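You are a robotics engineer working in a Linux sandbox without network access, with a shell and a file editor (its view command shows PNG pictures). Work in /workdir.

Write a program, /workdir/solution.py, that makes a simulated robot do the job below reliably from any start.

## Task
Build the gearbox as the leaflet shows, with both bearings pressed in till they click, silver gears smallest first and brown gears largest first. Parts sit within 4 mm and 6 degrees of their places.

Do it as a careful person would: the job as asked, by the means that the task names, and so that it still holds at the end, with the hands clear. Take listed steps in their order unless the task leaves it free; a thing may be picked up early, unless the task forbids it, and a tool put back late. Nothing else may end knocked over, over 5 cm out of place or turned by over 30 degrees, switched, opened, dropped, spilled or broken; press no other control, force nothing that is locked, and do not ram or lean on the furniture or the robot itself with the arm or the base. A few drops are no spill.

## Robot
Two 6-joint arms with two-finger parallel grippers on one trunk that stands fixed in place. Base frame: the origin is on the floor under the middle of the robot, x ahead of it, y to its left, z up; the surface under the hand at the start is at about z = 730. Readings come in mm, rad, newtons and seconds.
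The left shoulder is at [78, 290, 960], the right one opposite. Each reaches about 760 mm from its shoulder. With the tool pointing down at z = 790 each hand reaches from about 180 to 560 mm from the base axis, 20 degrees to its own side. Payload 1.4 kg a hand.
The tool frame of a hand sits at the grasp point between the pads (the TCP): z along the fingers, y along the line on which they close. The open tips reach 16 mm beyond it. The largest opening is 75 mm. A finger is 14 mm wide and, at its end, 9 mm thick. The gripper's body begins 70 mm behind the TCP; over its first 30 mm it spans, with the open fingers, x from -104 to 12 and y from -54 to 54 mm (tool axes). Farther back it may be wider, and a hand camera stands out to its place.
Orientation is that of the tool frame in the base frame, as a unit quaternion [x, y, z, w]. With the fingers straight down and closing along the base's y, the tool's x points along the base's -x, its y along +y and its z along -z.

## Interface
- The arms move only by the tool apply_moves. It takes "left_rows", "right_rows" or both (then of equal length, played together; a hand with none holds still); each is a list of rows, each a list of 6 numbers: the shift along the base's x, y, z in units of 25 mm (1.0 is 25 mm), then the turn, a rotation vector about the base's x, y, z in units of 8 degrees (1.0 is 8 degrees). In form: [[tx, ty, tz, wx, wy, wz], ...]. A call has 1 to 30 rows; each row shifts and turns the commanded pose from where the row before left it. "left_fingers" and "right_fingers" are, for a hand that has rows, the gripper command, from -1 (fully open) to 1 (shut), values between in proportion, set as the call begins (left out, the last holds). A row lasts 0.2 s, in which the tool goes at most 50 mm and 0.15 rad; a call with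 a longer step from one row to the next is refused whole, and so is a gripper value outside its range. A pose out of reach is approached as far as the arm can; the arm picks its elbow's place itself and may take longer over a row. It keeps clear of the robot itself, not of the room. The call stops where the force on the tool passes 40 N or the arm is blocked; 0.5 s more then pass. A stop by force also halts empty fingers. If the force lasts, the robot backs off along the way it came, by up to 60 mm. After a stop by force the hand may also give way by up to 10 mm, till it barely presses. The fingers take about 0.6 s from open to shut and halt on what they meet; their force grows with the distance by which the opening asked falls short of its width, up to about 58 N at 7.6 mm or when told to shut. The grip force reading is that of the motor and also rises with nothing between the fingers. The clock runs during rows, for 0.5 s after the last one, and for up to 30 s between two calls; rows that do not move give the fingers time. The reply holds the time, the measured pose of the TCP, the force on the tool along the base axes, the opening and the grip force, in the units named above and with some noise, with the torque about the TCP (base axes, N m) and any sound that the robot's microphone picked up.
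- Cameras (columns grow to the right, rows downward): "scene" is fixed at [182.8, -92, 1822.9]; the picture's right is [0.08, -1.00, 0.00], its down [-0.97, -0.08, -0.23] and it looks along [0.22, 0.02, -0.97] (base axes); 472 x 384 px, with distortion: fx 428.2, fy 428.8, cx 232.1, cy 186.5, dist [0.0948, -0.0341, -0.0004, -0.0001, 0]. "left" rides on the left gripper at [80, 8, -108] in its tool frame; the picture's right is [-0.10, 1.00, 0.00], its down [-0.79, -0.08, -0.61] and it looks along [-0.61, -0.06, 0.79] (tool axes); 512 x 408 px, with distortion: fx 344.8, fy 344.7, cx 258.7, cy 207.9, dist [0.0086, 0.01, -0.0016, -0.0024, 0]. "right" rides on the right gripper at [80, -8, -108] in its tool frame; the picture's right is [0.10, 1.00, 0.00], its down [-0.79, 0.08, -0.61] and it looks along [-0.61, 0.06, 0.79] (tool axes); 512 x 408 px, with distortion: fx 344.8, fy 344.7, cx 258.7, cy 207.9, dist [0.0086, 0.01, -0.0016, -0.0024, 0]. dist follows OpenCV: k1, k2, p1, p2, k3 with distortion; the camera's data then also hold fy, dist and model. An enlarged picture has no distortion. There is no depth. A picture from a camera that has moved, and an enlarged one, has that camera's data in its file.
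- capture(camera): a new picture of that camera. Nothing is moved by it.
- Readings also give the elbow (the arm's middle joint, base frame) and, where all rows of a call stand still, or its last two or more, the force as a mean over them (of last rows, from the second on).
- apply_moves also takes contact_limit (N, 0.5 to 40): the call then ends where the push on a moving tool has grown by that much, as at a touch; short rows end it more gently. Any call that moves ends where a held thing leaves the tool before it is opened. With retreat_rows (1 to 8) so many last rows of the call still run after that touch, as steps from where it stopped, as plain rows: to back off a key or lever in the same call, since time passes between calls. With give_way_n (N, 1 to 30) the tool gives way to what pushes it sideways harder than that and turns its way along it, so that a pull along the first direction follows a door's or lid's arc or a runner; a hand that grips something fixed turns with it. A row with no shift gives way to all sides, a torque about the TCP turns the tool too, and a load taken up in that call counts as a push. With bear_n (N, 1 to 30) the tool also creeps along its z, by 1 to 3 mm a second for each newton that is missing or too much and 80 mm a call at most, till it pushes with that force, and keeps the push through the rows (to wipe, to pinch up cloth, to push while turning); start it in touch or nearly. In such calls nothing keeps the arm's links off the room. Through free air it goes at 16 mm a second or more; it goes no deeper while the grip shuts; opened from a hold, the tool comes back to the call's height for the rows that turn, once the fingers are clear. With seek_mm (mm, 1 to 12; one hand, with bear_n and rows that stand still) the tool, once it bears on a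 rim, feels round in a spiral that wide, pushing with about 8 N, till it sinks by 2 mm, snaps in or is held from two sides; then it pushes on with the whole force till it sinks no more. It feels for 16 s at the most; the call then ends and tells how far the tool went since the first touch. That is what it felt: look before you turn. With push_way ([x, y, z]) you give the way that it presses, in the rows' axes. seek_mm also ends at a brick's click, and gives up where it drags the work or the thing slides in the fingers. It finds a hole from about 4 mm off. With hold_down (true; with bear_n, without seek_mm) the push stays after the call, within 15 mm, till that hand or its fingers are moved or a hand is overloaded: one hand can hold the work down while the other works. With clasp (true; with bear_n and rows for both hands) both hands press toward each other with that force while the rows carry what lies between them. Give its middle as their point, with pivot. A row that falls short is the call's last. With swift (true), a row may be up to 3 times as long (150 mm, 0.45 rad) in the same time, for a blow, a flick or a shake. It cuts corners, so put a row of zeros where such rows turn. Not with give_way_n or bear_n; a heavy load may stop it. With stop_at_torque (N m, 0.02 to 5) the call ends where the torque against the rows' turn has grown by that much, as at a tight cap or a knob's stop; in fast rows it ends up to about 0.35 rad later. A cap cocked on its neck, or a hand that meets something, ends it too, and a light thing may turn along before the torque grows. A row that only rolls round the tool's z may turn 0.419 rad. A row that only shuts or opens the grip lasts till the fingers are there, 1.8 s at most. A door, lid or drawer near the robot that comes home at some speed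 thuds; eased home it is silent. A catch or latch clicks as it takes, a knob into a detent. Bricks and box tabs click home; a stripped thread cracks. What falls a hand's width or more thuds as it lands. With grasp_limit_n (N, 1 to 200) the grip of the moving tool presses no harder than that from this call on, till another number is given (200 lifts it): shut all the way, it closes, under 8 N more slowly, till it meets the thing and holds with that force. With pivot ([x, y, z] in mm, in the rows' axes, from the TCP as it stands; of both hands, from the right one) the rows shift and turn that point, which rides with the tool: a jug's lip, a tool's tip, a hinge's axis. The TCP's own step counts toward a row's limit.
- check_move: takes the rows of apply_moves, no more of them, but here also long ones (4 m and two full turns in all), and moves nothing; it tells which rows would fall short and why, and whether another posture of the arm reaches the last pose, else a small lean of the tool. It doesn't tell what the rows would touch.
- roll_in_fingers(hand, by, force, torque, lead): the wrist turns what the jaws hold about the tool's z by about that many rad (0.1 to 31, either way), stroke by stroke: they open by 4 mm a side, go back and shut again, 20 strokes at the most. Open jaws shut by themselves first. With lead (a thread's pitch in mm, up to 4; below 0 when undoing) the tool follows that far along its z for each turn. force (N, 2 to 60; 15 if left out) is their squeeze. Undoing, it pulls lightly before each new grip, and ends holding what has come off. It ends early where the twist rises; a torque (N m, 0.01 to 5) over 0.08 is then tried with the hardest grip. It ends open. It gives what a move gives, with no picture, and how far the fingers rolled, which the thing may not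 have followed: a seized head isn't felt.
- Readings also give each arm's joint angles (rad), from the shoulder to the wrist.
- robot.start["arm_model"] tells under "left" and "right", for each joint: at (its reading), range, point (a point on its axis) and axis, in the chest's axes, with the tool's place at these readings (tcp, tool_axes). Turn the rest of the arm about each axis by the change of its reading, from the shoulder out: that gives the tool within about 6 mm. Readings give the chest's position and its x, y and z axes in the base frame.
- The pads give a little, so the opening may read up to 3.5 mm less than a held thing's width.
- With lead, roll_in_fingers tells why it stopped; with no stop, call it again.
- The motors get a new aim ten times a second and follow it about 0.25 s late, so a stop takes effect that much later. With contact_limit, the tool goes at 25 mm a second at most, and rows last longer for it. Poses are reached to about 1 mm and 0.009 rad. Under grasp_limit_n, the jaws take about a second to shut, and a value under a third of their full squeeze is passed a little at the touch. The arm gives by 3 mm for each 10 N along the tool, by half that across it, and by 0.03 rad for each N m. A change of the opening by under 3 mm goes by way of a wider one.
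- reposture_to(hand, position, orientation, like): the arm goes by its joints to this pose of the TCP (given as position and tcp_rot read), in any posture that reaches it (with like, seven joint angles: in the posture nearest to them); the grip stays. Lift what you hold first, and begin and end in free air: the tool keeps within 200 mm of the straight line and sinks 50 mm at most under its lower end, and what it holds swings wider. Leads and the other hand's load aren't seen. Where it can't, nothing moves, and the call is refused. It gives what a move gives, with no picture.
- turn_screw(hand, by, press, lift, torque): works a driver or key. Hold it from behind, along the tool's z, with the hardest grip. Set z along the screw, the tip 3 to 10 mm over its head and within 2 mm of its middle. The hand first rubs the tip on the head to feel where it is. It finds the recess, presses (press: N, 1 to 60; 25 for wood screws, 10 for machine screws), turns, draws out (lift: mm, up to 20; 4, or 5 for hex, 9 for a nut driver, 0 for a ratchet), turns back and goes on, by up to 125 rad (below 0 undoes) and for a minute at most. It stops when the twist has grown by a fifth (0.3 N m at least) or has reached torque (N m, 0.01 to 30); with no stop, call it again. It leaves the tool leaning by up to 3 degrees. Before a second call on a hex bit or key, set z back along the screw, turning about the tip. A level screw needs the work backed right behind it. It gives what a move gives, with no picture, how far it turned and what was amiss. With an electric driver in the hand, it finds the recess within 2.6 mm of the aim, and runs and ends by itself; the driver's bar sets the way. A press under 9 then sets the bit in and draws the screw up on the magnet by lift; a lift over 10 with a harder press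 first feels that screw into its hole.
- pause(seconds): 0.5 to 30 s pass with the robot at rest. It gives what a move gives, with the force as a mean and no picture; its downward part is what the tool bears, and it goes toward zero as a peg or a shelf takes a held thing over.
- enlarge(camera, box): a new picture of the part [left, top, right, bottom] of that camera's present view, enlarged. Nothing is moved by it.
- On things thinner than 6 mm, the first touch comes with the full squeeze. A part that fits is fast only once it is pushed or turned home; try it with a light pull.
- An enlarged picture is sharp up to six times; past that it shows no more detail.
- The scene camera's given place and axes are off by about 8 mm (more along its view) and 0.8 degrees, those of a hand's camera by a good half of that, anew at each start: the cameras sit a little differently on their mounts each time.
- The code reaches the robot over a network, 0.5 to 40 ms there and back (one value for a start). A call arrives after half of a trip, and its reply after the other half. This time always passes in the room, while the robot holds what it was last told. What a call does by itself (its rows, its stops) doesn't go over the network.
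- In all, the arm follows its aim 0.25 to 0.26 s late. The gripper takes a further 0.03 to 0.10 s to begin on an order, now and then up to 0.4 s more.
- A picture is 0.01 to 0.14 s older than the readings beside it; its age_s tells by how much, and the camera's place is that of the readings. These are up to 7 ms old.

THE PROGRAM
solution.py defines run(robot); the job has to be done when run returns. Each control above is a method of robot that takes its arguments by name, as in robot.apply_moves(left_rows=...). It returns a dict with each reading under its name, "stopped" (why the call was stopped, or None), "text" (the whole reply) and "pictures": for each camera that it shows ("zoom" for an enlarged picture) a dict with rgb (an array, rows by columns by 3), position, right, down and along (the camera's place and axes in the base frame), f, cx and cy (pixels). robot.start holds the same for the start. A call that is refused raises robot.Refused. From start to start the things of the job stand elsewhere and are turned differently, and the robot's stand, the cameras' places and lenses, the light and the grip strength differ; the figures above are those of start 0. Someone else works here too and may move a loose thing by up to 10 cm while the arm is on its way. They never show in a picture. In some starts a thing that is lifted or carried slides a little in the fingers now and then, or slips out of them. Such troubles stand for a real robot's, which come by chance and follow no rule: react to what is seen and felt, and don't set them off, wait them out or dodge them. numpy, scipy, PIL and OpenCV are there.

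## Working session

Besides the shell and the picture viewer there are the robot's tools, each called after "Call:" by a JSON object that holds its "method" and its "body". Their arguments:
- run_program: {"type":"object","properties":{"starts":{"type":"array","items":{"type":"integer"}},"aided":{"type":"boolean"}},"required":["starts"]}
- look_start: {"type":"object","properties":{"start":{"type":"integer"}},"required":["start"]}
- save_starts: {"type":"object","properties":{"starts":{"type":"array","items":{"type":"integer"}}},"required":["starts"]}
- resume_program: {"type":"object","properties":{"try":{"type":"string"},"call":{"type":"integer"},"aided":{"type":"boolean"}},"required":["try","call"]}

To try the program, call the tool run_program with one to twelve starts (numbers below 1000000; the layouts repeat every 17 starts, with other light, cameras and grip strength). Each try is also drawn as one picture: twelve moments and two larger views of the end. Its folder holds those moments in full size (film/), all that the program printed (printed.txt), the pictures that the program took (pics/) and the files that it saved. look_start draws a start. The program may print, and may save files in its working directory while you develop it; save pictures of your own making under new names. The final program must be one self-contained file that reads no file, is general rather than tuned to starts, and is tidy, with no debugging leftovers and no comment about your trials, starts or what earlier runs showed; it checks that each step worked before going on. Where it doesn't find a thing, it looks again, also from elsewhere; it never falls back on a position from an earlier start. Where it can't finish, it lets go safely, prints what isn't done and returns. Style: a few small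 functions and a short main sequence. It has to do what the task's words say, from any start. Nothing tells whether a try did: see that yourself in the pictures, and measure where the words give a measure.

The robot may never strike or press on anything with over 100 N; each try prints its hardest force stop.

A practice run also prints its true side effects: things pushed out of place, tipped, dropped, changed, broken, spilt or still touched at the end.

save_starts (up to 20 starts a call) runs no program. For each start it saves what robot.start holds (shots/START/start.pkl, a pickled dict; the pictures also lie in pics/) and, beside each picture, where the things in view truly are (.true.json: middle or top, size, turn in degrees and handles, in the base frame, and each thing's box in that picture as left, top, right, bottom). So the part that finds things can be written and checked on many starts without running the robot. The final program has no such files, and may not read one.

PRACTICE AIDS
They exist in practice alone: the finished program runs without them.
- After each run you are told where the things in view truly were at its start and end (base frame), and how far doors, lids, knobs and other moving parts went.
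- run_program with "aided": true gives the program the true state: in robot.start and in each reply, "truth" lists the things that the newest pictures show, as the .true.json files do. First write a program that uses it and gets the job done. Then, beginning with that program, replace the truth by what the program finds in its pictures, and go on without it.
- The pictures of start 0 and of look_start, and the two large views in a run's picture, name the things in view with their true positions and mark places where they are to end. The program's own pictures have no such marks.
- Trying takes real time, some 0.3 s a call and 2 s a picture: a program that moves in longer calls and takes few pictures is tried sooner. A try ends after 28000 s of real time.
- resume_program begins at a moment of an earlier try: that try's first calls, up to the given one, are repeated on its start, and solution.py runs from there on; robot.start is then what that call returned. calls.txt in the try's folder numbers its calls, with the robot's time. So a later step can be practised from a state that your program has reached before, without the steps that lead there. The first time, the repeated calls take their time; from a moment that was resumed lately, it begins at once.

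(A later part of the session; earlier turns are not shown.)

```bash
cd /workdir; tail -120 runs/043_start110/log.txt | cut -c1-220; cat runs/043_start110/printed.txt | tail
```

```text
1167.6   r rows 7 [-0.  -0.  43.2 -0.  -0.  -0. ]  -> [424.7 -13.9 853.3] F [ 0.8  0.6 -1. ] w 52.8 s0.08 
1168.3   r rows 1 [-1.2 -0.4  5.5 -0.1 -0.2 -0.1]  -> [424.2 -13.8 860.8] F [-0.4  0.2 -1.5] w 52.8 s0.12 
1168.3 == make_fast large silver gear calls 621
1168.3 == inspect large silver gear calls 621
1168.3   see#243 housing 0.77 c1.0 [421.3 -37.5 751.7] d [ 1.  -0.5  1.7] tilt 0.1
1168.3   see#244 large silver gear 0.80 c1.0 [420.1 -15.1 799.1] d [-0.2  0.1 -3.4] tilt 0.4
1168.3  MISFIT large silver gear True [-0.2  0.4 -0.4] 0.0
1168.3 == pick bridge calls 623
1168.3  plan bridge cost 12.8 right slant 10 off 2 pitch 11 head -12 skew 0 play 14 at [ 397.8 -272.   732.3]
1173.9   r rows 12 [ -28.8 -258.1    3.    -3.7    3.6  -62.2]  -> [ 391.3 -270.4  866.2] F [4.1 0.8 0. ] w 52.8 s0.00 
1173.9   see#245 bridge 0.89 c0.9 [ 395.1 -274.4  733.7] d [-2.7 -2.4  1.4] tilt 3.5
1173.9  plan bridge cost 5.0 right slant 10 off 2 pitch 11 head -11 skew 0 play 14 at [ 395.1 -274.4  733.7]
1178.2   r rows 5 [ -7.4   1.9  -5.   -4.1 -10.7 -17.2]  -> [ 383.1 -268.5  859.3] F [ 2.5 -0.2 -0.6] w 52.8 s0.00 
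1181.3   r rows 3 [0. 0. 0. 0. 0. 0.] {'right_fingers': 0.1466666666666666} -> [ 385.2 -268.8  861.6] F [ 0.8  0.1 -0.2] w 31.7 s0.00 
1186.8   r rows 21 [  9.2  -4.6 -80.4  -0.1   0.3   0.1] {'contact_limit': 14} -> [ 394.5 -274.1  781.7] F [-0.1  0.6  1.5] w 31.7 s0.00 
1186.8   see#247 bridge 0.80 c0.9 [ 395.4 -274.4  733.8] d [ 0.3 -0.   0.1] tilt 0.9
1189.0   r rows 6 [ -0.6  -0.6 -15.3   3.4  -0.3   0.9] {'contact_limit': 14} -> [ 391.3 -277.   766.3] F [-0.3  0.6  1.9] w 31.7 s0.00 
1189.0   see#248 bridge 0.82 c0.9 [ 393.8 -274.7  735.4] d [-1.7 -0.4  1.7] tilt 1.2
1191.2   r rows 7 [-0.1  2.2  0.6  1.  -0.2  0.2] {'contact_limit': 14} -> [ 391.5 -273.4  767.5] F [0.4 0.5 1. ] w 31.7 s0.00 
1191.2   see#249 bridge 0.83 c0.9 [ 395.1 -273.1  735.5] d [1.2 1.6 0.1] tilt 1.4
1191.2  steer off 1.52
1193.7   r rows 5 [ -0.4  -1.5 -18.4   0.    0.    0. ] {'contact_limit': 14} -> [ 390.6 -273.6  747. ] F [-0.1 -0.9  1.4] w 31.7 s0.00 
1193.7   see#250 bridge 0.78 c0.9 [ 394.7 -272.2  733.5] d [-0.5  0.7 -2. ] tilt 0.5
1195.7   r rows 5 [0. 0. 0. 0. 0. 0.] {'right_fingers': 1} -> [ 390.6 -274.   746.9] F [ 1.8 -0.3  3.7] w 17.1 s0.00 
1200.0   r rows 18 [ -0.1  -0.  115.4   0.    0.    0. ]  -> [ 392.8 -273.9  858.6] F [ 1.5  0.6 -2.8] w 17.1 s0.00 
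1200.8   r rows 1 [-0.5  0.1  3.7  0.  -0.   0. ]  -> [ 392.6 -273.3  862.9] F [ 0.3  0.1 -3.1] w 17.1 s0.00 
1200.8 == deliver right bridge calls 642
1200.8   see#251 bridge 0.67 c0.9 [ 395.9 -272.6  849. ] d [ 0.7  0.1 -0.6] tilt 2.2
1200.8  hold bridge [ 0.6  0.4 16.7] slant 9.9 side 0.0 w 17.1
1200.8 == place right bridge calls 643
1207.7   r rows 3 [0. 0. 0. 0. 0. 0.] {'right_fingers': 0.1466666666666666} -> [387.7 -91.8 863.8] F [ 2.3  1.  -0.6] w 32.0 s0.00 
1207.7 PRINT Trying again: the bridge is not where it should be.
1207.7 == survey
1210.6   r rows 4 [-14.5  -5.8  24.6  -5.6   6.5 -14.6]  -> [376.7 -95.3 890.5] F [-3.  -0.4 -0.4] w 32.0 s0.00 
1221.5   r rows 15 [-55.9  29.4 -17.6   2.8 -26.6 -48.2]  -> [314.7 -71.6 869.7] F [ 1.5  1.6 -0.8] w 32.0 s0.00 
1237.7   r rows 28 [ 51.3 -98.5  -1.8  10.1   7.8  99.3]  -> [ 368.8 -165.2  872.3] F [ 1.9  1.9 -0.2] w 32.0 s0.00 
1249.6   r rows 14 [-52.2  30.7  -9.8   4.2  -5.  -49.1]  -> [ 313.1 -135.7  861.3] F [1.6 0.5 0.3] w 32.0 s0.00 
1259.0   r rows 7 [ 13.2 -11.5  70.9 -15.6  25.4  -3.4]  -> [ 330.9 -144.   934.2] F [-2.5 -1.3 -0.9] w 32.0 s0.00 
1268.8   r rows 6 [130.9  -2.5  -2.4   1.5  -3.6  -9. ]  -> [ 462.  -148.8  932.1] F [-3.7 -2.  -2.7] w 32.0 s0.18 
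1280.8   r rows 16 [-257.9 -301.5   66.3   -0.5    4.9  -66.1]  -> [ 203.1 -447.6  998.1] F [ 0.5 -0.4 -0.2] w 32.0 s0.51 
1285.2   l rows 19 [ 111.1 -350.9  -62.6    0.6   -0.5  -84.5]  -> [323.2  76.3 944. ] F [-2.8  2.9 -0.8] w 46.7 s0.13 
1293.2   l rows 4 [103.2  20.6 -20.1  -7.3 -12.6  10.1]  -> [422.5 102.7 926.2] F [-0.2  0.4  1.5] w 46.7 s0.00 
1304.2   l rows 17 [-214.9  331.1   75.4    3.    13.6   73.8]  -> [209.  441.8 998.5] F [-0.8 -0.6 -1.5] w 46.7 s0.46 
1307.1   r rows 11 [120.3 147.5 -62.6   0.5  -0.6  43.6]  -> [ 319.7 -302.2  935.7] F [-1.7 -2.  -0.5] w 32.0 s0.00 
1313.2   r rows 6 [134.6  -5.9  -5.8  -0.2  -5.6   0.7]  -> [ 460.2 -309.1  930.7] F [-2.5  0.6 -0.6] w 32.0 s0.00 
1318.2   r rows 7 [ 93.7 152.5 -11.1   3.2 -13.7  17.3]  -> [ 547.  -157.8  921. ] F [-5.5 -2.6 -1. ] w 32.0 s0.49 
1327.0   r rows 18 [-347.5 -294.2   78.9   -1.3   18.6  -61.4]  -> [ 204.1 -447.1  996.5] F [ 0.6  0.5 -1.7] w 32.0 s0.42 
1331.2   l rows 18 [ 310.8 -328.  -109.4   -4.6  -28.7  -66.9]  -> [521.1 104.5 894.8] F [-4.4  1.6 -1.4] w 46.7 s0.00 
1331.2   find#263 bridge 0.47 [715. 105. 729.] t14
1331.2   see#264 bridge 0.36 c0.9 [721.8 105.3 725.2] d [ 6.8 -0.1 -4.1] tilt 15.2
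1339.8   l rows 12 [-202.   137.5   50.9   11.2   27.     9.2]  -> [324.8 242.7 939.8] F [ 3.4 -1.6  0. ] w 46.7 s0.00 
1347.8   l rows 6 [127.   -2.1  -1.8  -0.9  -4.1   5.2]  -> [451.6 243.  940.1] F [-4.1  1.1 -0.4] w 46.7 s0.09 
1353.6   l rows 12 [-241.9  194.4   59.9   -0.4    5.1   53.6]  -> [202.5 447.5 997.6] F [ 1.5 -0.7  0.7] w 46.7 s0.47 
1357.4   r rows 15 [352.1 147.7 -84.   -3.2 -19.   44.7]  -> [ 554.9 -302.2  914.2] F [-4.9 -0.7 -1.2] w 32.0 s0.19 
1364.8   r rows 16 [-355.7 -145.7   83.4    3.1   19.2  -44.7]  -> [ 200.6 -445.2  996.5] F [ 0.7 -2.4  1.3] w 32.0 s0.42 
1368.6   l rows 16 [ 332.4 -197.2  -77.     1.3  -19.8  -52. ]  -> [536.9 240.3 924.6] F [-4.3  1.4 -1.5] w 46.7 s0.42 
1376.9   l rows 16 [-328.6  198.7   78.1   -0.8   19.2   50.9]  -> [207.8 445.9 997.1] F [ 2.1 -0.1  0.9] w 46.7 s0.43 
1381.0   r rows 17 [214.5 364.1 -61.6   0.7   0.1  33.1]  -> [414.6 -83.4 936.4] F [-4.5 -1.8 -0.8] w 32.0 s0.41 
1390.4   r rows 7 [-153.8  -11.2   -1.5   -0.8   -0.1   12.1]  -> [258.  -98.7 934.5] F [2.6 1.9 0.6] w 32.0 s0.00 
1404.8   r rows 18 [ -59.5 -354.1   65.8   -0.1   -0.3  -44.9]  -> [ 203.3 -445.9  998.3] F [-1.4  2.5 -1. ] w 32.0 s0.44 
1409.0   l rows 17 [ 158.4 -416.4  -65.9    0.9  -10.3  -40.3]  -> [369.5  13.6 935.9] F [-3.8  3.  -2.1] w 46.7 s0.24 
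1420.6   l rows 5 [-109.6   19.5    6.9    0.7    9.8  -12.8]  -> [261.7  33.4 939.1] F [ 2.6 -2.7  0.5] w 46.7 s0.00 
1434.5   l rows 19 [-54.8 393.9  60.5  -2.3   1.5  53.4]  -> [ 200.   442.7 1000. ] F [ 0.5  0.2 -0.6] w 46.7 s0.50 
1437.4   r rows 11 [219.4 195.2 -63.3   1.3  -0.1   9. ]  -> [ 416.  -253.4  937.8] F [-4.4  0.2 -0.3] w 32.0 s0.00 
1447.5   r rows 7 [-148.5   -3.6   -0.9   -0.4    0.1    1. ]  -> [ 268.1 -253.9  935.3] F [ 1.9 -0.9  0.8] w 32.0 s0.00 
1456.1   r rows 14 [231.1 195.3 -23.9  -7.4 -19.   16. ]  -> [502.2 -60.3 910.8] F [-3.7 -2.2 -1.2] w 32.0 s0.35 
1456.1   find#275 bridge 0.46 [ 750. -100.  733.] t11 | 0.46 [ 759. -107.  728.] t9
1456.1   see#276 bridge 0.32 c0.9 [749.7 -99.9 733.3] d [0. 0. 0.] tilt 11.3
1456.1   see#277 bridge 0.34 c0.9 [ 758.6 -106.9  728.2] d [0. 0. 0.] tilt 9.0
1470.5   r rows 19 [-304.1 -388.9   87.8    2.    20.4  -27.6]  -> [ 199.7 -447.8  999.1] F [ 1.  -0.1  0.1] w 32.0 s0.49 
1475.3   l rows 20 [ 255.1 -439.8 -109.     4.4  -30.1  -34.6]  -> [457.5 -11.1 894.5] F [-3.5  4.5 -1.3] w 46.7 s0.47 
1489.3   l rows 20 [-250.7  440.7  107.3   -3.8   29.5   35.4]  -> [206.9 443.7 997.8] F [ 1.8  0.1 -0.6] w 46.7 s0.42 
1493.3   r rows 16 [333.1 229.2 -78.7  -4.8 -14.7   9. ]  -> [ 530.8 -218.5  921.8] F [-1.3  0.   0.1] w 32.0 s0.37 
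1501.2   r rows 16 [-335.5 -226.3   77.6    5.    14.7   -8.8]  -> [ 197.9 -445.8  998.3] F [ 2.4 -1.7  0.1] w 32.0 s0.46 
1504.3   l rows 12 [ 200.4 -250.7  -55.     0.8    0.2  -19.5]  -> [411.7 183.6 944.5] F [-3.5  1.4 -2.1] w 46.7 s0.32 
1513.7   l rows 7 [-149.5   11.3   -3.3    0.6   -0.2   -7.3]  -> [257.3 191.3 941. ] F [ 2.1 -0.3  0.6] w 46.7 s0.00 
1525.0   l rows 12 [244.5 -46.8 -25.    9.6 -18.7  11.1]  -> [505.8 146.5 918.4] F [ 1.5 -0.9  1.1] w 46.7 s0.45 
1534.0   l rows 17 [-299.   288.9   83.3   -8.4   20.1   16.4]  -> [202.6 445.9 998.9] F [ 0.3  0.3 -0.7] w 46.7 s0.47 
1539.0   r rows 21 [185.8 271.4 -62.5   0.    1.3 109. ]  -> [ 380.5 -177.7  937.8] F [-1.9 -1.4  0.2] w 32.0 s0.00 
1553.7   r rows 21 [-173.5 -272.3   64.3    0.6   -1.3 -108.2]  -> [ 209.2 -446.1  998.9] F [ 1.5 -1.2  1. ] w 32.0 s0.47 
1559.0   l rows 23 [ 174.  -301.5  -61.    -6.    -2.6 -118.4]  -> [380.5 133.8 938.5] F [-3.   2.4 -0.9] w 46.7 s0.00 
1574.8   l rows 23 [-167.1  296.3   60.8    4.7    3.2  117.8]  -> [209.4 440.9 999.9] F [1.6 0.7 1.8] w 46.7 s0.47 
1579.5   r rows 20 [302.1 244.  -71.9   4.3  -8.8 100.8]  -> [ 513.1 -204.8  929.4] F [-5.7 -1.6 -1.6] w 32.0 s0.49 
1595.9   r rows 20 [-305.3 -246.1   69.6   -3.5    9.3 -100.7]  -> [ 207.6 -446.8  996.2] F [ 0.9 -0.9 -0.6] w 32.0 s0.44 
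1600.8   l rows 21 [ 286.  -257.9  -86.2  -12.3  -19.2 -107.1]  -> [497.2 179.2 916.3] F [-4.5  0.3 -0.9] w 46.7 s0.07 
1615.3   l rows 21 [-283.3  255.8   85.9   12.4   19.   106.9]  -> [213.1 438.6 998. ] F [1.1 1.1 0.7] w 46.7 s0.42 
1619.8   r rows 15 [164.1 102.5 -60.3  -1.7   0.6  79.2]  -> [ 369.8 -346.8  935. ] F [-2.4  1.6 -0.9] w 32.0 s0.00 
1630.4   r rows 6 [127.3 -25.9  -8.5   5.5  -8.1   2.5]  -> [ 500.7 -376.8  928.4] F [-1.5  1.3 -0.6] w 32.0 s0.21 
1637.1   r rows 8 [107.5  97.5 -63.1  22.9 -19.4  17.2]  -> [ 602.7 -280.9  863.6] F [-3.9  0.5 -0.2] w 32.0 s0.19 
1645.6   r rows 20 [-399.  -172.4  130.8  -14.4   39.2  -94.6]  -> [ 210.9 -448.1  995.8] F [ 1.5 -0.1  1. ] w 32.0 s0.34 
1649.9   l rows 18 [ 155.  -146.4  -55.2   -0.5    0.5  -91. ]  -> [366.4 286.2 942.2] F [-3.   1.1 -0.9] w 46.7 s0.00 
1659.4   l rows 12 [ 216.2 -113.7  -69.1  -24.7  -25.1    6.8]  -> [584.8 178.5 879.8] F [-3.5  0.3 -0.5] w 46.7 s0.06 
1665.6   l rows 7 [-95.4 143.9  46.9  12.5  14.8  -5.6]  -> [491.6 320.9 920.9] F [ 0.8  0.9 -1.1] w 46.7 s0.00 
1677.3   l rows 18 [-278.7  118.7   80.3    7.3   16.8   88.3]  -> [ 209.   441.3 1001.4] F [ 0.8  0.  -0.1] w 46.7 s0.53 
1681.2   r rows 16 [ 365.2   84.9 -103.4   -1.8  -28.9   59.5]  -> [ 568.7 -364.6  889.7] F [-4.5  2.5 -0.4] w 32.0 s0.00 
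1688.5   r rows 16 [-368.7  -83.6  105.6    1.7   29.1  -59.7]  -> [ 206.7 -445.   997.3] F [ 2.1 -1.9  1. ] w 32.0 s0.40 
1692.8   l rows 17 [ 354.9 -173.4  -92.6    3.1  -24.5  -47.7]  -> [564.4 266.  912. ] F [-5.   0.2 -1.6] w 46.7 s0.35 
1701.5   l rows 17 [-356.1  174.7   89.9   -2.7   24.1   47.6]  -> [207.3 442.9 996.5] F [2.1 2.5 1.3] w 46.7 s0.43 
1705.6   r rows 17 [ 65.5 263.  -93.5   5.  -22.7  70.3]  -> [ 266.7 -190.   901.8] F [1.8 0.5 1. ] w 32.0 s0.00 
1717.6   r rows 7 [147.9  11.6  -1.6   0.5  -0.8  -7.3]  -> [ 415.9 -178.7  901.8] F [-3.4 -0.8 -1.2] w 32.0 s0.00 
1730.4   r rows 16 [-217.8 -272.7   94.9   -2.6   25.   -63.9]  -> [ 202.  -444.2  998. ] F [-0.6  0.5 -1.3] w 32.0 s0.48 
1735.7   l rows 19 [  62.5 -291.   -95.8   -8.5  -22.5  -81. ]  -> [270.8 140.2 905.9] F [-0.9 -0.6  0.8] w 46.7 s0.00 
1747.9   l rows 7 [144.1 -23.1  -1.8   0.1  -0.6   9.7]  -> [420.4 119.7 905.3] F [-2.5  2.1 -1. ] w 46.7 s0.00 
1759.8   l rows 17 [-208.9  312.5   99.2    4.8   25.    71.7]  -> [205.1 443.9 997.8] F [-0.9  0.1 -1.7] w 46.7 s0.51 
1762.4   r rows 11 [ 59.5 139.3 -93.9 -14.8 -19.8  41.7]  -> [ 252.1 -321.3  911.1] F [ 1.  -1.   1.1] w 32.0 s0.02 
1765.0   r rows 1 [  5.6  12.5 -10.8  -0.4  -0.8   4.7]  -> [ 255.4 -318.9  910.9] F [ 0.4 -1.1 -0.9] w 32.0 s0.01 
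1771.5   r rows 8 [152.7   6.3 -10.7  -0.2  -0.8   5. ]  -> [ 403.9 -312.6  901.2] F [-2.1  0.9 -1.2] w 32.0 s0.00 
1777.0   r rows 9 [156.7 147.1  -0.8  -0.1  -0.1  16.5]  -> [ 570.  -166.9  903.2] F [-4.2 -0.9 -0.4] w 32.0 s0.03 
1785.7   r rows 18 [-366.9 -283.3   93.8   -1.4   25.6  -60. ]  -> [ 198.3 -447.1  996.4] F [ 1.4 -1.2  0.6] w 32.0 s0.48 
1790.2   l rows 19 [ 333.1 -323.9 -108.8   -3.7  -29.8  -65.8]  -> [540.8 109.5 894.6] F [-3.4  1.8 -0.3] w 46.7 s0.04 
1800.6   l rows 16 [-284.5  159.3    9.1    2.3    4.    10.9]  -> [259.7 264.9 904.8] F [ 2.2 -0.2  0.4] w 46.7 s0.00 
1811.6   l rows 7 [143.6  -8.5   1.   -0.2   0.6   4.4]  -> [401.5 260.9 905.8] F [-2.7  0.1 -1.1] w 46.7 s0.00 
1818.7   l rows 12 [-190.8  174.9   99.5   -2.6   24.6   50.7]  -> [207.8 444.1 999.6] F [-1.3 -1.2 -2. ] w 46.7 s0.50 
1822.7   r rows 16 [363.1 139.7 -92.9  -4.2 -24.7  44.5]  -> [ 555.7 -308.8  904.6] F [-4.7 -0.6 -0.7] w 32.0 s0.00 
1831.2   r rows 16 [-357.7 -139.4   92.4    4.6   23.4  -44.2]  -> [ 202.2 -447.5  995.5] F [ 1.1  0.  -0.2] w 32.0 s0.39 
1835.1   l rows 16 [ 338.2 -186.1  -97.8    2.6  -24.6  -50.2]  -> [547.6 252.4 906. ] F [-4.2  0.6 -0.6] w 46.7 s0.01 
1835.1  map bridge None 0.78
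1835.1 PRINT Stopped, as the bridge was not found. Not built in: bridge.
1843.0   l rows 17 [-338.6  185.9   98.1   -1.8   24.1   50.1]  -> [ 209.1  443.  1000. ] F [2.2 0.8 1.1] w 46.7 s0.48 
1843.0 END real 2835 cpu 572 calls 833 fitted 10 clicks 2 housing [420.2 -37.  730. ]
fitted 10 loose False
```

```bash
cd /workdir; ls runs/043_start110 runs/043_start110/film; ls runs/043_start110/pics | tail -20; cat src/a_head.py src/b_models.py
```

```text
runs/043_start110:
calls.txt
clutter.png
film
film.png
log.txt
pics
printed.txt
solution.py
st
v

runs/043_start110/film:
00_0s.png
01_48s.png
02_112s.png
03_161s.png
04_283s.png
05_419s.png
06_648s.png
07_890s.png
08_1110s.png
09_1304s.png
10_1615s.png
11_1843s.png
859_zoom.json
859_zoom.png
862_zoom.json
862_zoom.png
868_zoom.json
868_zoom.png
871_zoom.json
871_zoom.png
874_zoom.json
874_zoom.png
879_zoom.json
879_zoom.png
882_zoom.json
882_zoom.png
885_zoom.json
885_zoom.png
889_zoom.json
889_zoom.png
893_zoom.json
893_zoom.png
"""Builds the gearbox: bearings, shafts, gears and bridge, in the leaflet's order.

Everything is found by fitting edge models to pictures of the hand cameras. The housing
serves as the gauge that tells how a hand truly stands. Lengths are in mm, angles in
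degrees, poses are 4 x 4 matrices in the base frame.
"""
from functools import cached_property

import cv2
import numpy as np
from numpy.linalg import inv, norm
from scipy.spatial.transform import Rotation

TABLE = 730.0
SAFE = TABLE + 112          # whatever travels stays above this
HOPELESS = 500.0            # in planning, a cost of a few points is a liking; this much is a bar
UP = np.array([0.0, 0, 1])
RANDOM = np.random.default_rng(0)


class Setback(Exception):
    """A step did not work; it is tried again from a fresh look."""


class GiveUp(Exception):
    """The job can't be finished."""


class Lost(Setback):
    def __init__(self, part):
        super().__init__(f"the {part.name} is not where it should be")


# ---------------------------------------------------------------- poses

def pose(position=(0, 0, 0), rotation=(0, 0, 0)):
    """Pose(s) from position(s) and rotation vector(s)."""
    position, rotation = np.broadcast_arrays(np.asarray(position, float), np.radians(rotation))
    result = np.tile(np.eye(4), position.shape[:-1] + (1, 1))
    matrices = Rotation.from_rotvec(rotation.reshape(-1, 3)).as_matrix()
    result[..., :3, :3] = matrices.reshape(result[..., :3, :3].shape)
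    result[..., :3, 3] = position
    return result


def turn(axis, angle):
    return pose(rotation=np.multiply.outer(angle, np.eye(3)["xyz".index(axis)]))


DOWN = turn("y", 180)       # the tool with its fingers straight down


def rotation_of(poses):
    matrices = poses[..., :3, :3]
    return Rotation.from_matrix(matrices.reshape(-1, 3, 3)).as_rotvec(degrees=True).reshape(matrices.shape[:-1])


def angle_between(poses, other):
    return norm(rotation_of(poses @ inv(other)), axis=-1)


def carry(poses, points):
    """The points, given in the frame of the pose(s), in the outer frame."""
    moved = np.atleast_2d(points) @ np.swapaxes(poses[..., :3, :3], -1, -2) + poses[..., None, :3, 3]
    return moved if np.ndim(points) > 1 else moved[..., 0, :]


def nudged(poses, about, shift, rotation):
    """The pose(s) turned about a point and shifted, in the outer frame."""
    return pose(about + shift, rotation) @ pose(-about) @ poses


def heading(vector):
    return np.degrees(np.arctan2(vector[..., 1], vector[..., 0]))


def tilt_of(placed):
    return np.degrees(np.arccos(np.clip(placed[..., 2, 2], -1, 1)))


def dot(vectors, others):
    return (vectors * others).sum(-1)


def unit(vectors):
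    return vectors / (norm(vectors, axis=-1, keepdims=True) + 1e-12)


# ---------------------------------------------------------------- shapes
# An edge is a row of a point and the edge's direction there. A thing's edges come in groups,
# and a picture has to show them all for the thing to count as seen. A third group is mere texture.

def circle(radius, z, count, x=0.0, y=0.0):
    angle = np.arange(count) * 2 * np.pi / count
    cos, sin = np.cos(angle), np.sin(angle)
    return np.c_[x + radius * cos, y + radius * sin, 0 * cos + z, -sin, cos, 0 * cos]


def line(start, end, count):
    start, span = np.array(start, float), np.subtract(end, start)
    return np.c_[start + np.outer((np.arange(count) + 0.5) / count, span), np.tile(unit(span), (count, 1))]


def front(edges):
    return edges[edges[:, 0] > 0.2 * abs(edges[:, 1])]


def carry_edges(poses, edges):
    points = carry(poses, edges[:, :3])
    return np.concatenate([points, carry(poses, edges[:, :3] + edges[:, 3:]) - points], -1).reshape(-1, 6)


class Thing:
    """Something that can be seen. Its frame has the origin under its middle and z up."""
    round = True            # it may stand at any turn about its z
    period = 720.0          # after this turn about its z it looks the same
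    colour = None           # "brown", "silver", "shiny" or "red", judged at self.patches
    good = 0.55             # the least score that counts as seen
    shade = 0.0             # how much less will do where it stands steeply, with its face in the shade
    shown = 0.75            # the share of it that a picture should hold
    curved = 1.0            # how much straight edges count against a spot being its middle
    steepest = 0.4          # the least cosine between its z and the line to the eye at which to search for it
    doubt = 2.5             # the tilt that a picture can't be sure of
    grip_height = 4.5       # where the fingertips come to lie on it
    leeway = 2.5            # how exactly they must lie there
    spare = 4.3             # how much higher they may lie where there is no room beside it
    depth = 0.0             # how far they reach on past that place
    entry = 0.0             # the height over its seat at which it is lined up
    caught = 5.0            # the height over its seat under which it may be let go
    lowered = 2.0           # the height over its seat down to which the hand must be free

    def __init__(self, name, radius, height, seat=(0, 0, 0)):
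        self.name, self.radius, self.height, self.seat = name, radius, height, pose(seat)
        self.middle = np.array([0, 0, height / 2])
        self.size, self.width = radius, 2 * radius
        self.guides = np.zeros((1, 3))
        self.pose, self.score, self.last_place = None, 0.0, None
        self.placed = self.fitted = False       # let go at its seat; seen to sit there
        self.in_the_way = False                 # it has to be moved before its turn comes
        self.steps, self.tried = 0, []          # steps spent on it; tool poses at which it could not be taken
        self.detour = 14.0      # the cost of setting it down to take it anew

    @property
    def place(self):
        return carry(self.pose, self.middle)

    @property
    def strayed(self):
        """Whether it has once got away, so that it may lean or stand in any way."""
        return self.last_place is not None

    @property
    def doubtful(self):
        return self.pose is None or not self.fitted and self.score < self.good + 0.2

    @cached_property
    def hull(self):
        return np.vstack(self.body())

    def lumps(self):
        return [carry(self.pose, lump) for lump in self.body()]

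    def marks(self):
        """The points of it at which something else might be seen by mistake."""
        return carry(self.pose, np.vstack([self.patches, self.middle]))

    def clearance(self, poses):
        """How far its lowest point is above the table, at each pose."""
        return (poses[..., 2, :3] @ self.hull.T).min(-1) + poses[..., 2, 3] - TABLE

    def forget(self):
        if self.pose is not None:
            self.last_place, self.pose, self.placed = self.place, None, False

    def turned_like(self, placed, other):
        """The pose, turned about its own z to match the other pose as far as the shape allows."""
        angle = heading((inv(placed) @ other)[:3, 0])
        return placed @ turn("z", angle if self.round else 180 * round(angle / 180))

    def holds(self, height=None, skew=0):
        """For each turn and each way of holding it, the tool's pose with the fingertips at that height."""
        slants, offsets = np.array(self.ways(), float).T
        tips = np.c_[np.clip(slants / 5, -4, 3) * (not self.depth), 0 * slants, 0 * slants + 16 - self.depth]
        places = np.c_[offsets, 0 * slants, 0 * slants + (height or self.grip_height)]
        turns = turn("z", np.arange(0, 360, 10) if self.round else np.array([90, 270]))
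        return turns[:, None] @ pose(places) @ turn("x", skew) @ turn("y", -slants) @ DOWN @ pose(-tips)

    def ways(self):
        """The slant between its z and the fingers, and how far past its middle the fingertips lie."""
        steep = [(slant, -6) for slant in (-42, -54, -66, -78, -90)]
        return steep + [(slant, 0) for slant in range(-30, 41, 5)] + [(slant, 2.5) for slant in (44.5, 48, 51)]

    def measure(self, holds):
        """The slant and the offset of these holds."""
        slants = np.degrees(np.arctan2(-holds[..., 2, 0], -holds[..., 2, 2]))
        return slants, norm(carry(holds, (0, 0, 16 - self.depth))[..., :2], axis=-1)

    def rise(self, placed):
        """How far the fingertips must rise from their hold to be clear of it."""
        top = carry(placed, self.hull)[:, 2].max()
        return top - carry(placed, (0, 0, self.grip_height))[2] + 8

    def hold_cost(self, holds):
        """How ill it would go into its seat from these holds."""
        slants, offsets = self.measure(holds)
        return (slants / 14) ** 2 + (offsets / self.size * 6) ** 2

    def steadied(self, seen, like):
        """The seen pose with the other pose's z, if the two differ by less than a picture can tell."""
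        axis = np.degrees(np.cross(seen[:3, 2], like[:3, 2]))
        close = seen[:3, 2] @ like[:3, 2] > np.cos(np.radians(self.doubt))
        return nudged(seen, carry(seen, (0, 0, self.height)), 0, axis) if close else seen

    def lays(self, slant):
        """The ways to set it down on the origin from a hold of this slant. If aslant, it falls flat by itself."""
        tilt = min(-slant - 15, 60) if slant < -35 else 0
        return [pose((0, 0, self.radius * np.sin(np.radians(tilt))), (0, tilt, 0))]

    def visible(self, group, cosine):
        """Which edges of a group show, for each cosine between its z and the line to the eye."""
        on_side = self.round & (self.outline[group][:, 2] < 0.8 * self.height)
        return (cosine[:, None] > self.steepest - 0.35) & ~(on_side & (cosine[:, None] > 0.62))

    def overall(self, shares, cosines):
        """One score from the shares of its groups of edges that a picture shows."""
        return np.prod(shares, 0) ** (1 / len(shares))

    def facing(self, poses, eye):
        """The same poses, with x as nearly toward the eye as the shape allows."""
        return poses @ turn("z", self.period * np.round(heading(carry(inv(poses), eye)) / self.period))

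    def rests(self, grain):
        """Batches of random ways in which it may be turned on spots whose edges run along these headings."""
        count = len(grain)
        tilts = [RANDOM.uniform(0, 35, count) * (RANDOM.random(count) < 0.5)]
        tilts += [RANDOM.uniform(35, 115, count).clip(0, 90) for _ in range(3 * self.strayed)]
        return [turn("z", RANDOM.uniform(0, 360, count)) @ turn("x", tilt) @ turn("z", 7 * grain) for tilt in tilts]

    def resting(self, poses, floor):
        """How likely it is that it rests at these poses, on something of this height."""
        odd = 0 if self.strayed else self.odd_tilt(poses)
        return 1 / (1 + ((self.clearance(poses) - floor - 3) / 28) ** 4 + (odd / 45) ** 4)

    def odd_tilt(self, poses):
        return tilt_of(poses)

    def body(self):
        """Convex lumps of points that enclose it."""
        return [np.vstack([circle(self.radius, z, 16)[:, :3] for z in (0, self.height)])]


class Bearing(Thing):
    colour, good, shade, doubt, period = "red", 0.65, 0.1, 6.5, 0.1

    def __init__(self, name, radius, height, seat):
        super().__init__(name, radius, height, seat)
        side = [line((0, y, 0.5), (0, y, 0.8 * height), 10) for y in (radius, -radius)]
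        side.append(front(circle(radius, 0.5, 60)))
        rings = [circle(share * radius, height, 40) for share in (0.98, 0.577, 0.845, 0.436)]
        self.outline = [np.vstack(rings[:2] + side), np.vstack(rings[2:])]
        self.patches = circle(0.71 * radius, height, 24)[:, :3]
        self.grip_height, self.leeway, self.spare = 0.48 * height, 0.17 * height, 0.2 * height
        self.entry, self.lowered, self.caught = 35 - seat[2], 27.5 - seat[2], 29.5 - seat[2]


class Gear(Thing):
    shade = 0.14

    def __init__(self, name, teeth, seat):
        pitch = 0.8 * teeth
        super().__init__(name, pitch - 0.6, 13.0, seat)
        self.colour = "brown" if "brown" in name else "silver"
        bore = 11.0 if self.colour == "brown" else 8.85
        root, tip, face = pitch - 2.3, pitch + 0.75, 11.5
        tooth = np.vstack([line((root, 1.75 * side, face), (tip, 0.66 * side, face), 4)[1:3] for side in (1, -1)]
                          + [circle(tip, face, 1), circle(root, face, 2 * teeth)[1:2]])
        ridge = np.vstack([line((tip, y, 2), (tip, y, 11), 4) for y in (0.66, -0.66)] + [circle(tip, 2, 1)])
        self.period = 360 / teeth
        turns = turn("z", np.arange(teeth) * self.period)
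        hub = [circle(bore + 2.85, 12.7, 36), circle(bore + 0.7, 12.9, 36), circle(bore, 11.2, 40)]
        self.outline = [np.vstack([carry_edges(turns, tooth), front(carry_edges(turns, ridge))]), np.vstack(hub)]
        self.patches = circle((bore + 1 + root) / 2, 12, 24)[:, :3]
        self.entry, self.lowered, self.caught = 97 - seat[2], max(64 - seat[2], 2), 70 - seat[2]


class Shaft(Thing):
    good, curved, steepest, period = 0.43, 0.0, -1, 0.1
    grip_height, leeway, spare, depth, doubt = 47.0, 3.0, 2.0, 4.5, 0.0
    entry, caught = 24.0, 10.0

    def __init__(self, name, journal, spline, seat):
        super().__init__(name, spline, 78.0, seat)
        self.colour = "brown" if "brown" in name else "shiny"
        collar = spline + 3.1
        self.profile = np.array([(0, journal - 1.2), (1.2, journal), (20.7, journal), (20.71, collar),
                                 (23.4, collar), (23.41, spline), (61, spline), (63.4, spline - 1.85),
                                 (63.41, 5.6), (74.5, 5.6), (78, 2.95)])
        self.size = 22.0
        self.patches = line((0, 0, 25), (0, 0, 70), 24)[:, :3]
        rings = [circle(radius, z, int(3 * radius))
                 for z, radius in [(0.4, journal - 0.5), *np.delete(self.profile, (0, 1, 6), 0)]]
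        flanks = [line((0, side * radius, low), (0, side * radius, high), count) for side in (1, -1)
                  for radius, low, high, count in ((journal, 2, 20, 10), (spline, 24, 61, 20), (5.6, 64, 74, 8))]
        ribs = carry_edges(turn("z", np.linspace(-50, 50, 17)), line((spline, 0, 27), (spline, 0, 58), 5))
        self.outline = [np.vstack(rings), np.vstack(flanks), ribs]
        eyes = carry(turn("y", np.arange(0, 181, 5)), (0, 0, 250)) + self.middle
        self.sights = [np.array([self.unhidden(edges[:, :3], eye) for eye in eyes]) for edges in self.outline]

    def unhidden(self, points, eye):
        ray = points[:, None] + unit(eye - points)[:, None] * np.r_[0.5, 1:12, 12:60:2][:, None]
        return ~(norm(ray[..., :2], axis=-1) < np.interp(ray[..., 2], *self.profile.T, 0, 0) - 0.4).any(1)

    def visible(self, group, cosine):
        shown = self.sights[group][np.round(np.degrees(np.arccos(cosine)) / 5).astype(int)]
        return shown * (abs(cosine) < 0.97)[:, None]

    def overall(self, shares, cosines):
        """Any streaks fit its flanks and ribs, so its rings have to show too, the more so end on."""
        return super().overall(shares, cosines) * np.minimum(shares[0] / (0.25 + 0.22 * cosines ** 2), 1) ** 1.5

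    def rests(self, grain):
        spreads = (6, 30, 30) if self.strayed else (6,)
        return [turn("z", grain)] + [turn("z", grain) @ turn("y", RANDOM.normal(90, s, len(grain))) for s in spreads]

    def ways(self):
        return [(slant, 0) for slant in np.r_[-120:-70:10, -55, -51, 5:61:5, 70:130:10]] + [(65, -2)]

    def hold_cost(self, holds):
        slants = self.measure(holds)[0]
        return np.where(abs(slants - 4) < 64, np.minimum(((slants - 20) / 8) ** 2, abs(slants) / 12 + 1), 80)

    def lays(self, slant):
        return [np.eye(4), pose((-39, 0, self.radius + 4.7)) @ turn("y", 94)]

    def odd_tilt(self, poses):
        return np.minimum(3 * tilt_of(poses), 1.6 * abs(tilt_of(poses) - 90))

    def body(self):
        return [np.vstack([circle(radius, z, 12)[:, :3] for z, radius in self.profile[index:index + 2]])
                for index in (1, 3, 5)] + [np.vstack([circle(5.6, z, 12)[:, :3] for z in (63, 78)])]


class Bridge(Thing):
    round, colour, shown, curved = False, "silver", 0.6, 0.0
    grip_height, entry = 4.0, 19.0
    HOLES = ((-78, 4.6), (-21.6, 6.3), (21.6, 6.3), (78, 4.6))

    def __init__(self, name, seat):
        super().__init__(name, 9.0, 12.0, seat)
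        self.size, self.guides = 55.0, np.array([(0, -60, 0), (0, 60, 0)])
        rings = [circle(radius, z, count, y=y) for y, bore in self.HOLES
                 for radius, z, count in ((13.95, 12, 32), (bore + 1.6, 12, 20), (bore, 10.1, 20))]
        sides = [line((x, start, 10.8), (x, end, 10.8), 10)
                 for x in (-8.6, 8.6) for start, end in ((-66, -34), (-9, 9), (34, 66))]
        edges = np.vstack(rings + sides)
        self.outline = [edges[edges[:, 1] < 0], edges[edges[:, 1] > 0]]
        self.patches = np.array([(0, y, 11) for y in (-60, -50, -40, -4, 4, 40, 50, 60)], float)

    def ways(self):
        return [(slant, offset) for slant in range(-30, 46, 5) for offset in (0, 50, -50)]

    def rests(self, grain):
        leans = [RANDOM.normal(0, (15, 25, 0), (len(grain), 3)) for _ in range(3 * self.strayed)]
        return [turn("z", grain + 90) @ pose(rotation=lean) for lean in [(0, 0, 0)] + leans]

    def body(self):
        bar = np.array([(x, y, z) for x in (-9, 9) for y in (-78, 78) for z in (1, 11)], float)
        return [bar] + [np.vstack([circle(14, z, 12, y=y)[:, :3] for z in (0, 12)]) for y, _ in self.HOLES]


class Housing(Thing):
    round, good, shown = False, 0.5, 0.3
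    BOSSES = [(side * x, y) for x, y in ((56.4, 0), (34.6, 84), (41.8, -84.1)) for side in (1, -1)]
    WALLS = ((58.16, 98.2, 0.672), (52.27, 91.62, 0.617))
    POCKETS = ((21.6, 18), (-21.6, 24))

    def __init__(self):
        super().__init__("housing", 75.0, 40.0)
        parts = []
        for side in (1, -1):
            parts += [line((74.3 * side, -112, 8), (74.3 * side, 112, 8), 30),
                      line((-72, 114.2 * side, 8), (72, 114.2 * side, 8), 20),
                      circle(7.3, 8, 14, 63, 103.2 * side), circle(7.3, 8, 14, -63, 103.2 * side),
                      circle(6.9, 77, 20, y=78 * side), circle(2.5, 85.5, 10, y=78 * side)]
        for x, y in self.BOSSES:
            parts += [circle(7.2, 29.3, 14, x, y), circle(3.3, 29.3, 10, x, y)]
        for wall in (self.wall(*shape) for shape in self.WALLS):
            parts.append(wall[norm(wall[:, None, :2] - self.BOSSES, axis=2).min(1) > 10])
        self.edges = np.vstack(parts + [circle(radius, 29.1, 40, y=y) for y, radius in self.POCKETS])
        self.fitted, self.score = True, 0.5

    def marks(self):
        return carry(self.pose, [(0, y, z) for y in (-78, 78) for z in (40, 55, 70)])

    def fence(self, x, y, margin, farthest=0):
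        """The height of the other things on the table. They stand outside the parts' area, the tall ones far off.
        That area reaches to the side at least as far as given."""
        x, y = x - self.place[0], abs(y - self.place[1])
        beside, corner = np.maximum(x - 315, y - max(farthest, 410)), np.minimum(x - 170, y - 405)
        return TABLE + np.maximum(2.5 * (beside + margin), 20 * (corner + margin)).clip(0)

    def seen_from(self, eye):
        """Leaves out the edges that the wall hides from this point of its frame, and adds the flanks of the posts."""
        points = self.edges[:, :3]
        shares = (np.arange(13, 30, 4)[:, None] - points[:, 2]) / (eye[2] - points[:, 2])
        x, y, _ = np.moveaxis(points + shares[..., None] * (eye - points), -1, 0)
        hidden = (points[:, 2] < 20) & (abs(x / (58 - 0.0665 * y)) ** 3 + abs(y / 98) ** 3 < 1).any(0)
        flanks = []
        for foot in np.array([(0, -78, 0), (0, 78, 0)]):
            across = np.cross(unit(eye - foot - 60 * UP), UP)
            flanks += [line(foot + radius * unit(across) + low * UP, foot + radius * unit(across) + high * UP,
                            int(0.6 * (high - low) * norm(across) ** 4))
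                       for radius, low, high in ((7, 30, 76), (-7, 30, 76), (4, 77, 84), (-4, 77, 84))]
        self.outline = [np.vstack([self.edges[~hidden]] + flanks)]

    @staticmethod
    def wall(width, length, power):
        """Evenly spaced edges along the top of the egg-shaped wall."""
        angle = np.linspace(0, 2 * np.pi, 2001)
        y = length * np.sign(np.sin(angle)) * abs(np.sin(angle)) ** power
        x = (width - 0.0665 * y) * np.sign(np.cos(angle)) * abs(np.cos(angle)) ** power
        way = np.r_[0, np.cumsum(np.hypot(np.diff(x), np.diff(y)))]
        even = np.linspace(0, way[-1], 481)
        points = np.c_[np.interp(even, way, x), np.interp(even, way, y), 0 * even + 29.1]
        return np.c_[points[1::3], unit(points[2::3] - points[:-1:3])]

    def rests(self, grain):
        return [pose(rotation=RANDOM.normal(0, (3, 3, 6), (len(grain), 3)))]

    def body(self):
        def prism(ring, top):
            return np.vstack([np.c_[ring[:, :2], 0 * ring[:, 0] + z] for z in (0, top)])
        plate = np.array([(75, 115), (-75, 115), (-75, -115), (75, -115)])
        wall = np.stack([self.wall(*shape)[::5] for shape in self.WALLS], 1)
        posts = ([(x, y, 7.2, 30) for x, y in self.BOSSES] + [(x, y, 7.3, 15) for x in (-63, 63) for y in (-103, 103)]
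                 + [(0, y, radius, 29.5) for y, radius in self.POCKETS] + [(0, -78, 7, 87), (0, 78, 7, 87)])
        return ([prism(plate, 8)] + [prism(np.vstack(piece), 30) for piece in zip(wall, np.roll(wall, 1, 0))]
                + [prism(circle(radius, 0, 12, x, y), top) for x, y, radius, top in posts])


class Fingers(Thing):
    """The outline of both fingers as their camera sees it, in the tool frame."""
    round, good, steepest = False, 0.7, -1
    CORNERS = np.array([(-34.9, 0, -24.6), (-7.3, 0.2, 16), (5.3, 0.1, 16.1), (6.2, 2.7, 16.2),
                        (6.3, 7.6, -11.9), (7.5, 18.8, -41)])

    def __init__(self, opening):
        super().__init__("fingers", 40.0, 0.0)
        corners = self.CORNERS + (0, opening / 2, 0)
        one = np.vstack([line(corners[i], corners[i + 1], count) for i, count in enumerate((20, 10, 6, 24, 20))])
        self.outline = [one, one * (1, -1, 1, 1, -1, 1)]


def leaflet_parts():
    """The parts in the order in which they go in, each with its place in the housing."""
    small, large = 21.6, -21.6
    return [Bearing("small bearing", 14, 8, (0, small, 26)), Bearing("large bearing", 20, 12, (0, large, 22)),
            Shaft("silver shaft", 5.7, 8.2, (0, small, 13)), Shaft("brown shaft", 8.1, 10.1, (0, large, 13)),
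            Gear("large brown gear", 34, (0, large, 37)), Gear("small silver gear", 20, (0, small, 37)),
            Gear("medium brown gear", 30, (0, large, 50)), Gear("medium silver gear", 24, (0, small, 50)),
            Gear("small brown gear", 25, (0, large, 63)), Gear("large silver gear", 29, (0, small, 63)),
            Bridge("bridge", (0, 0, 77))]
```

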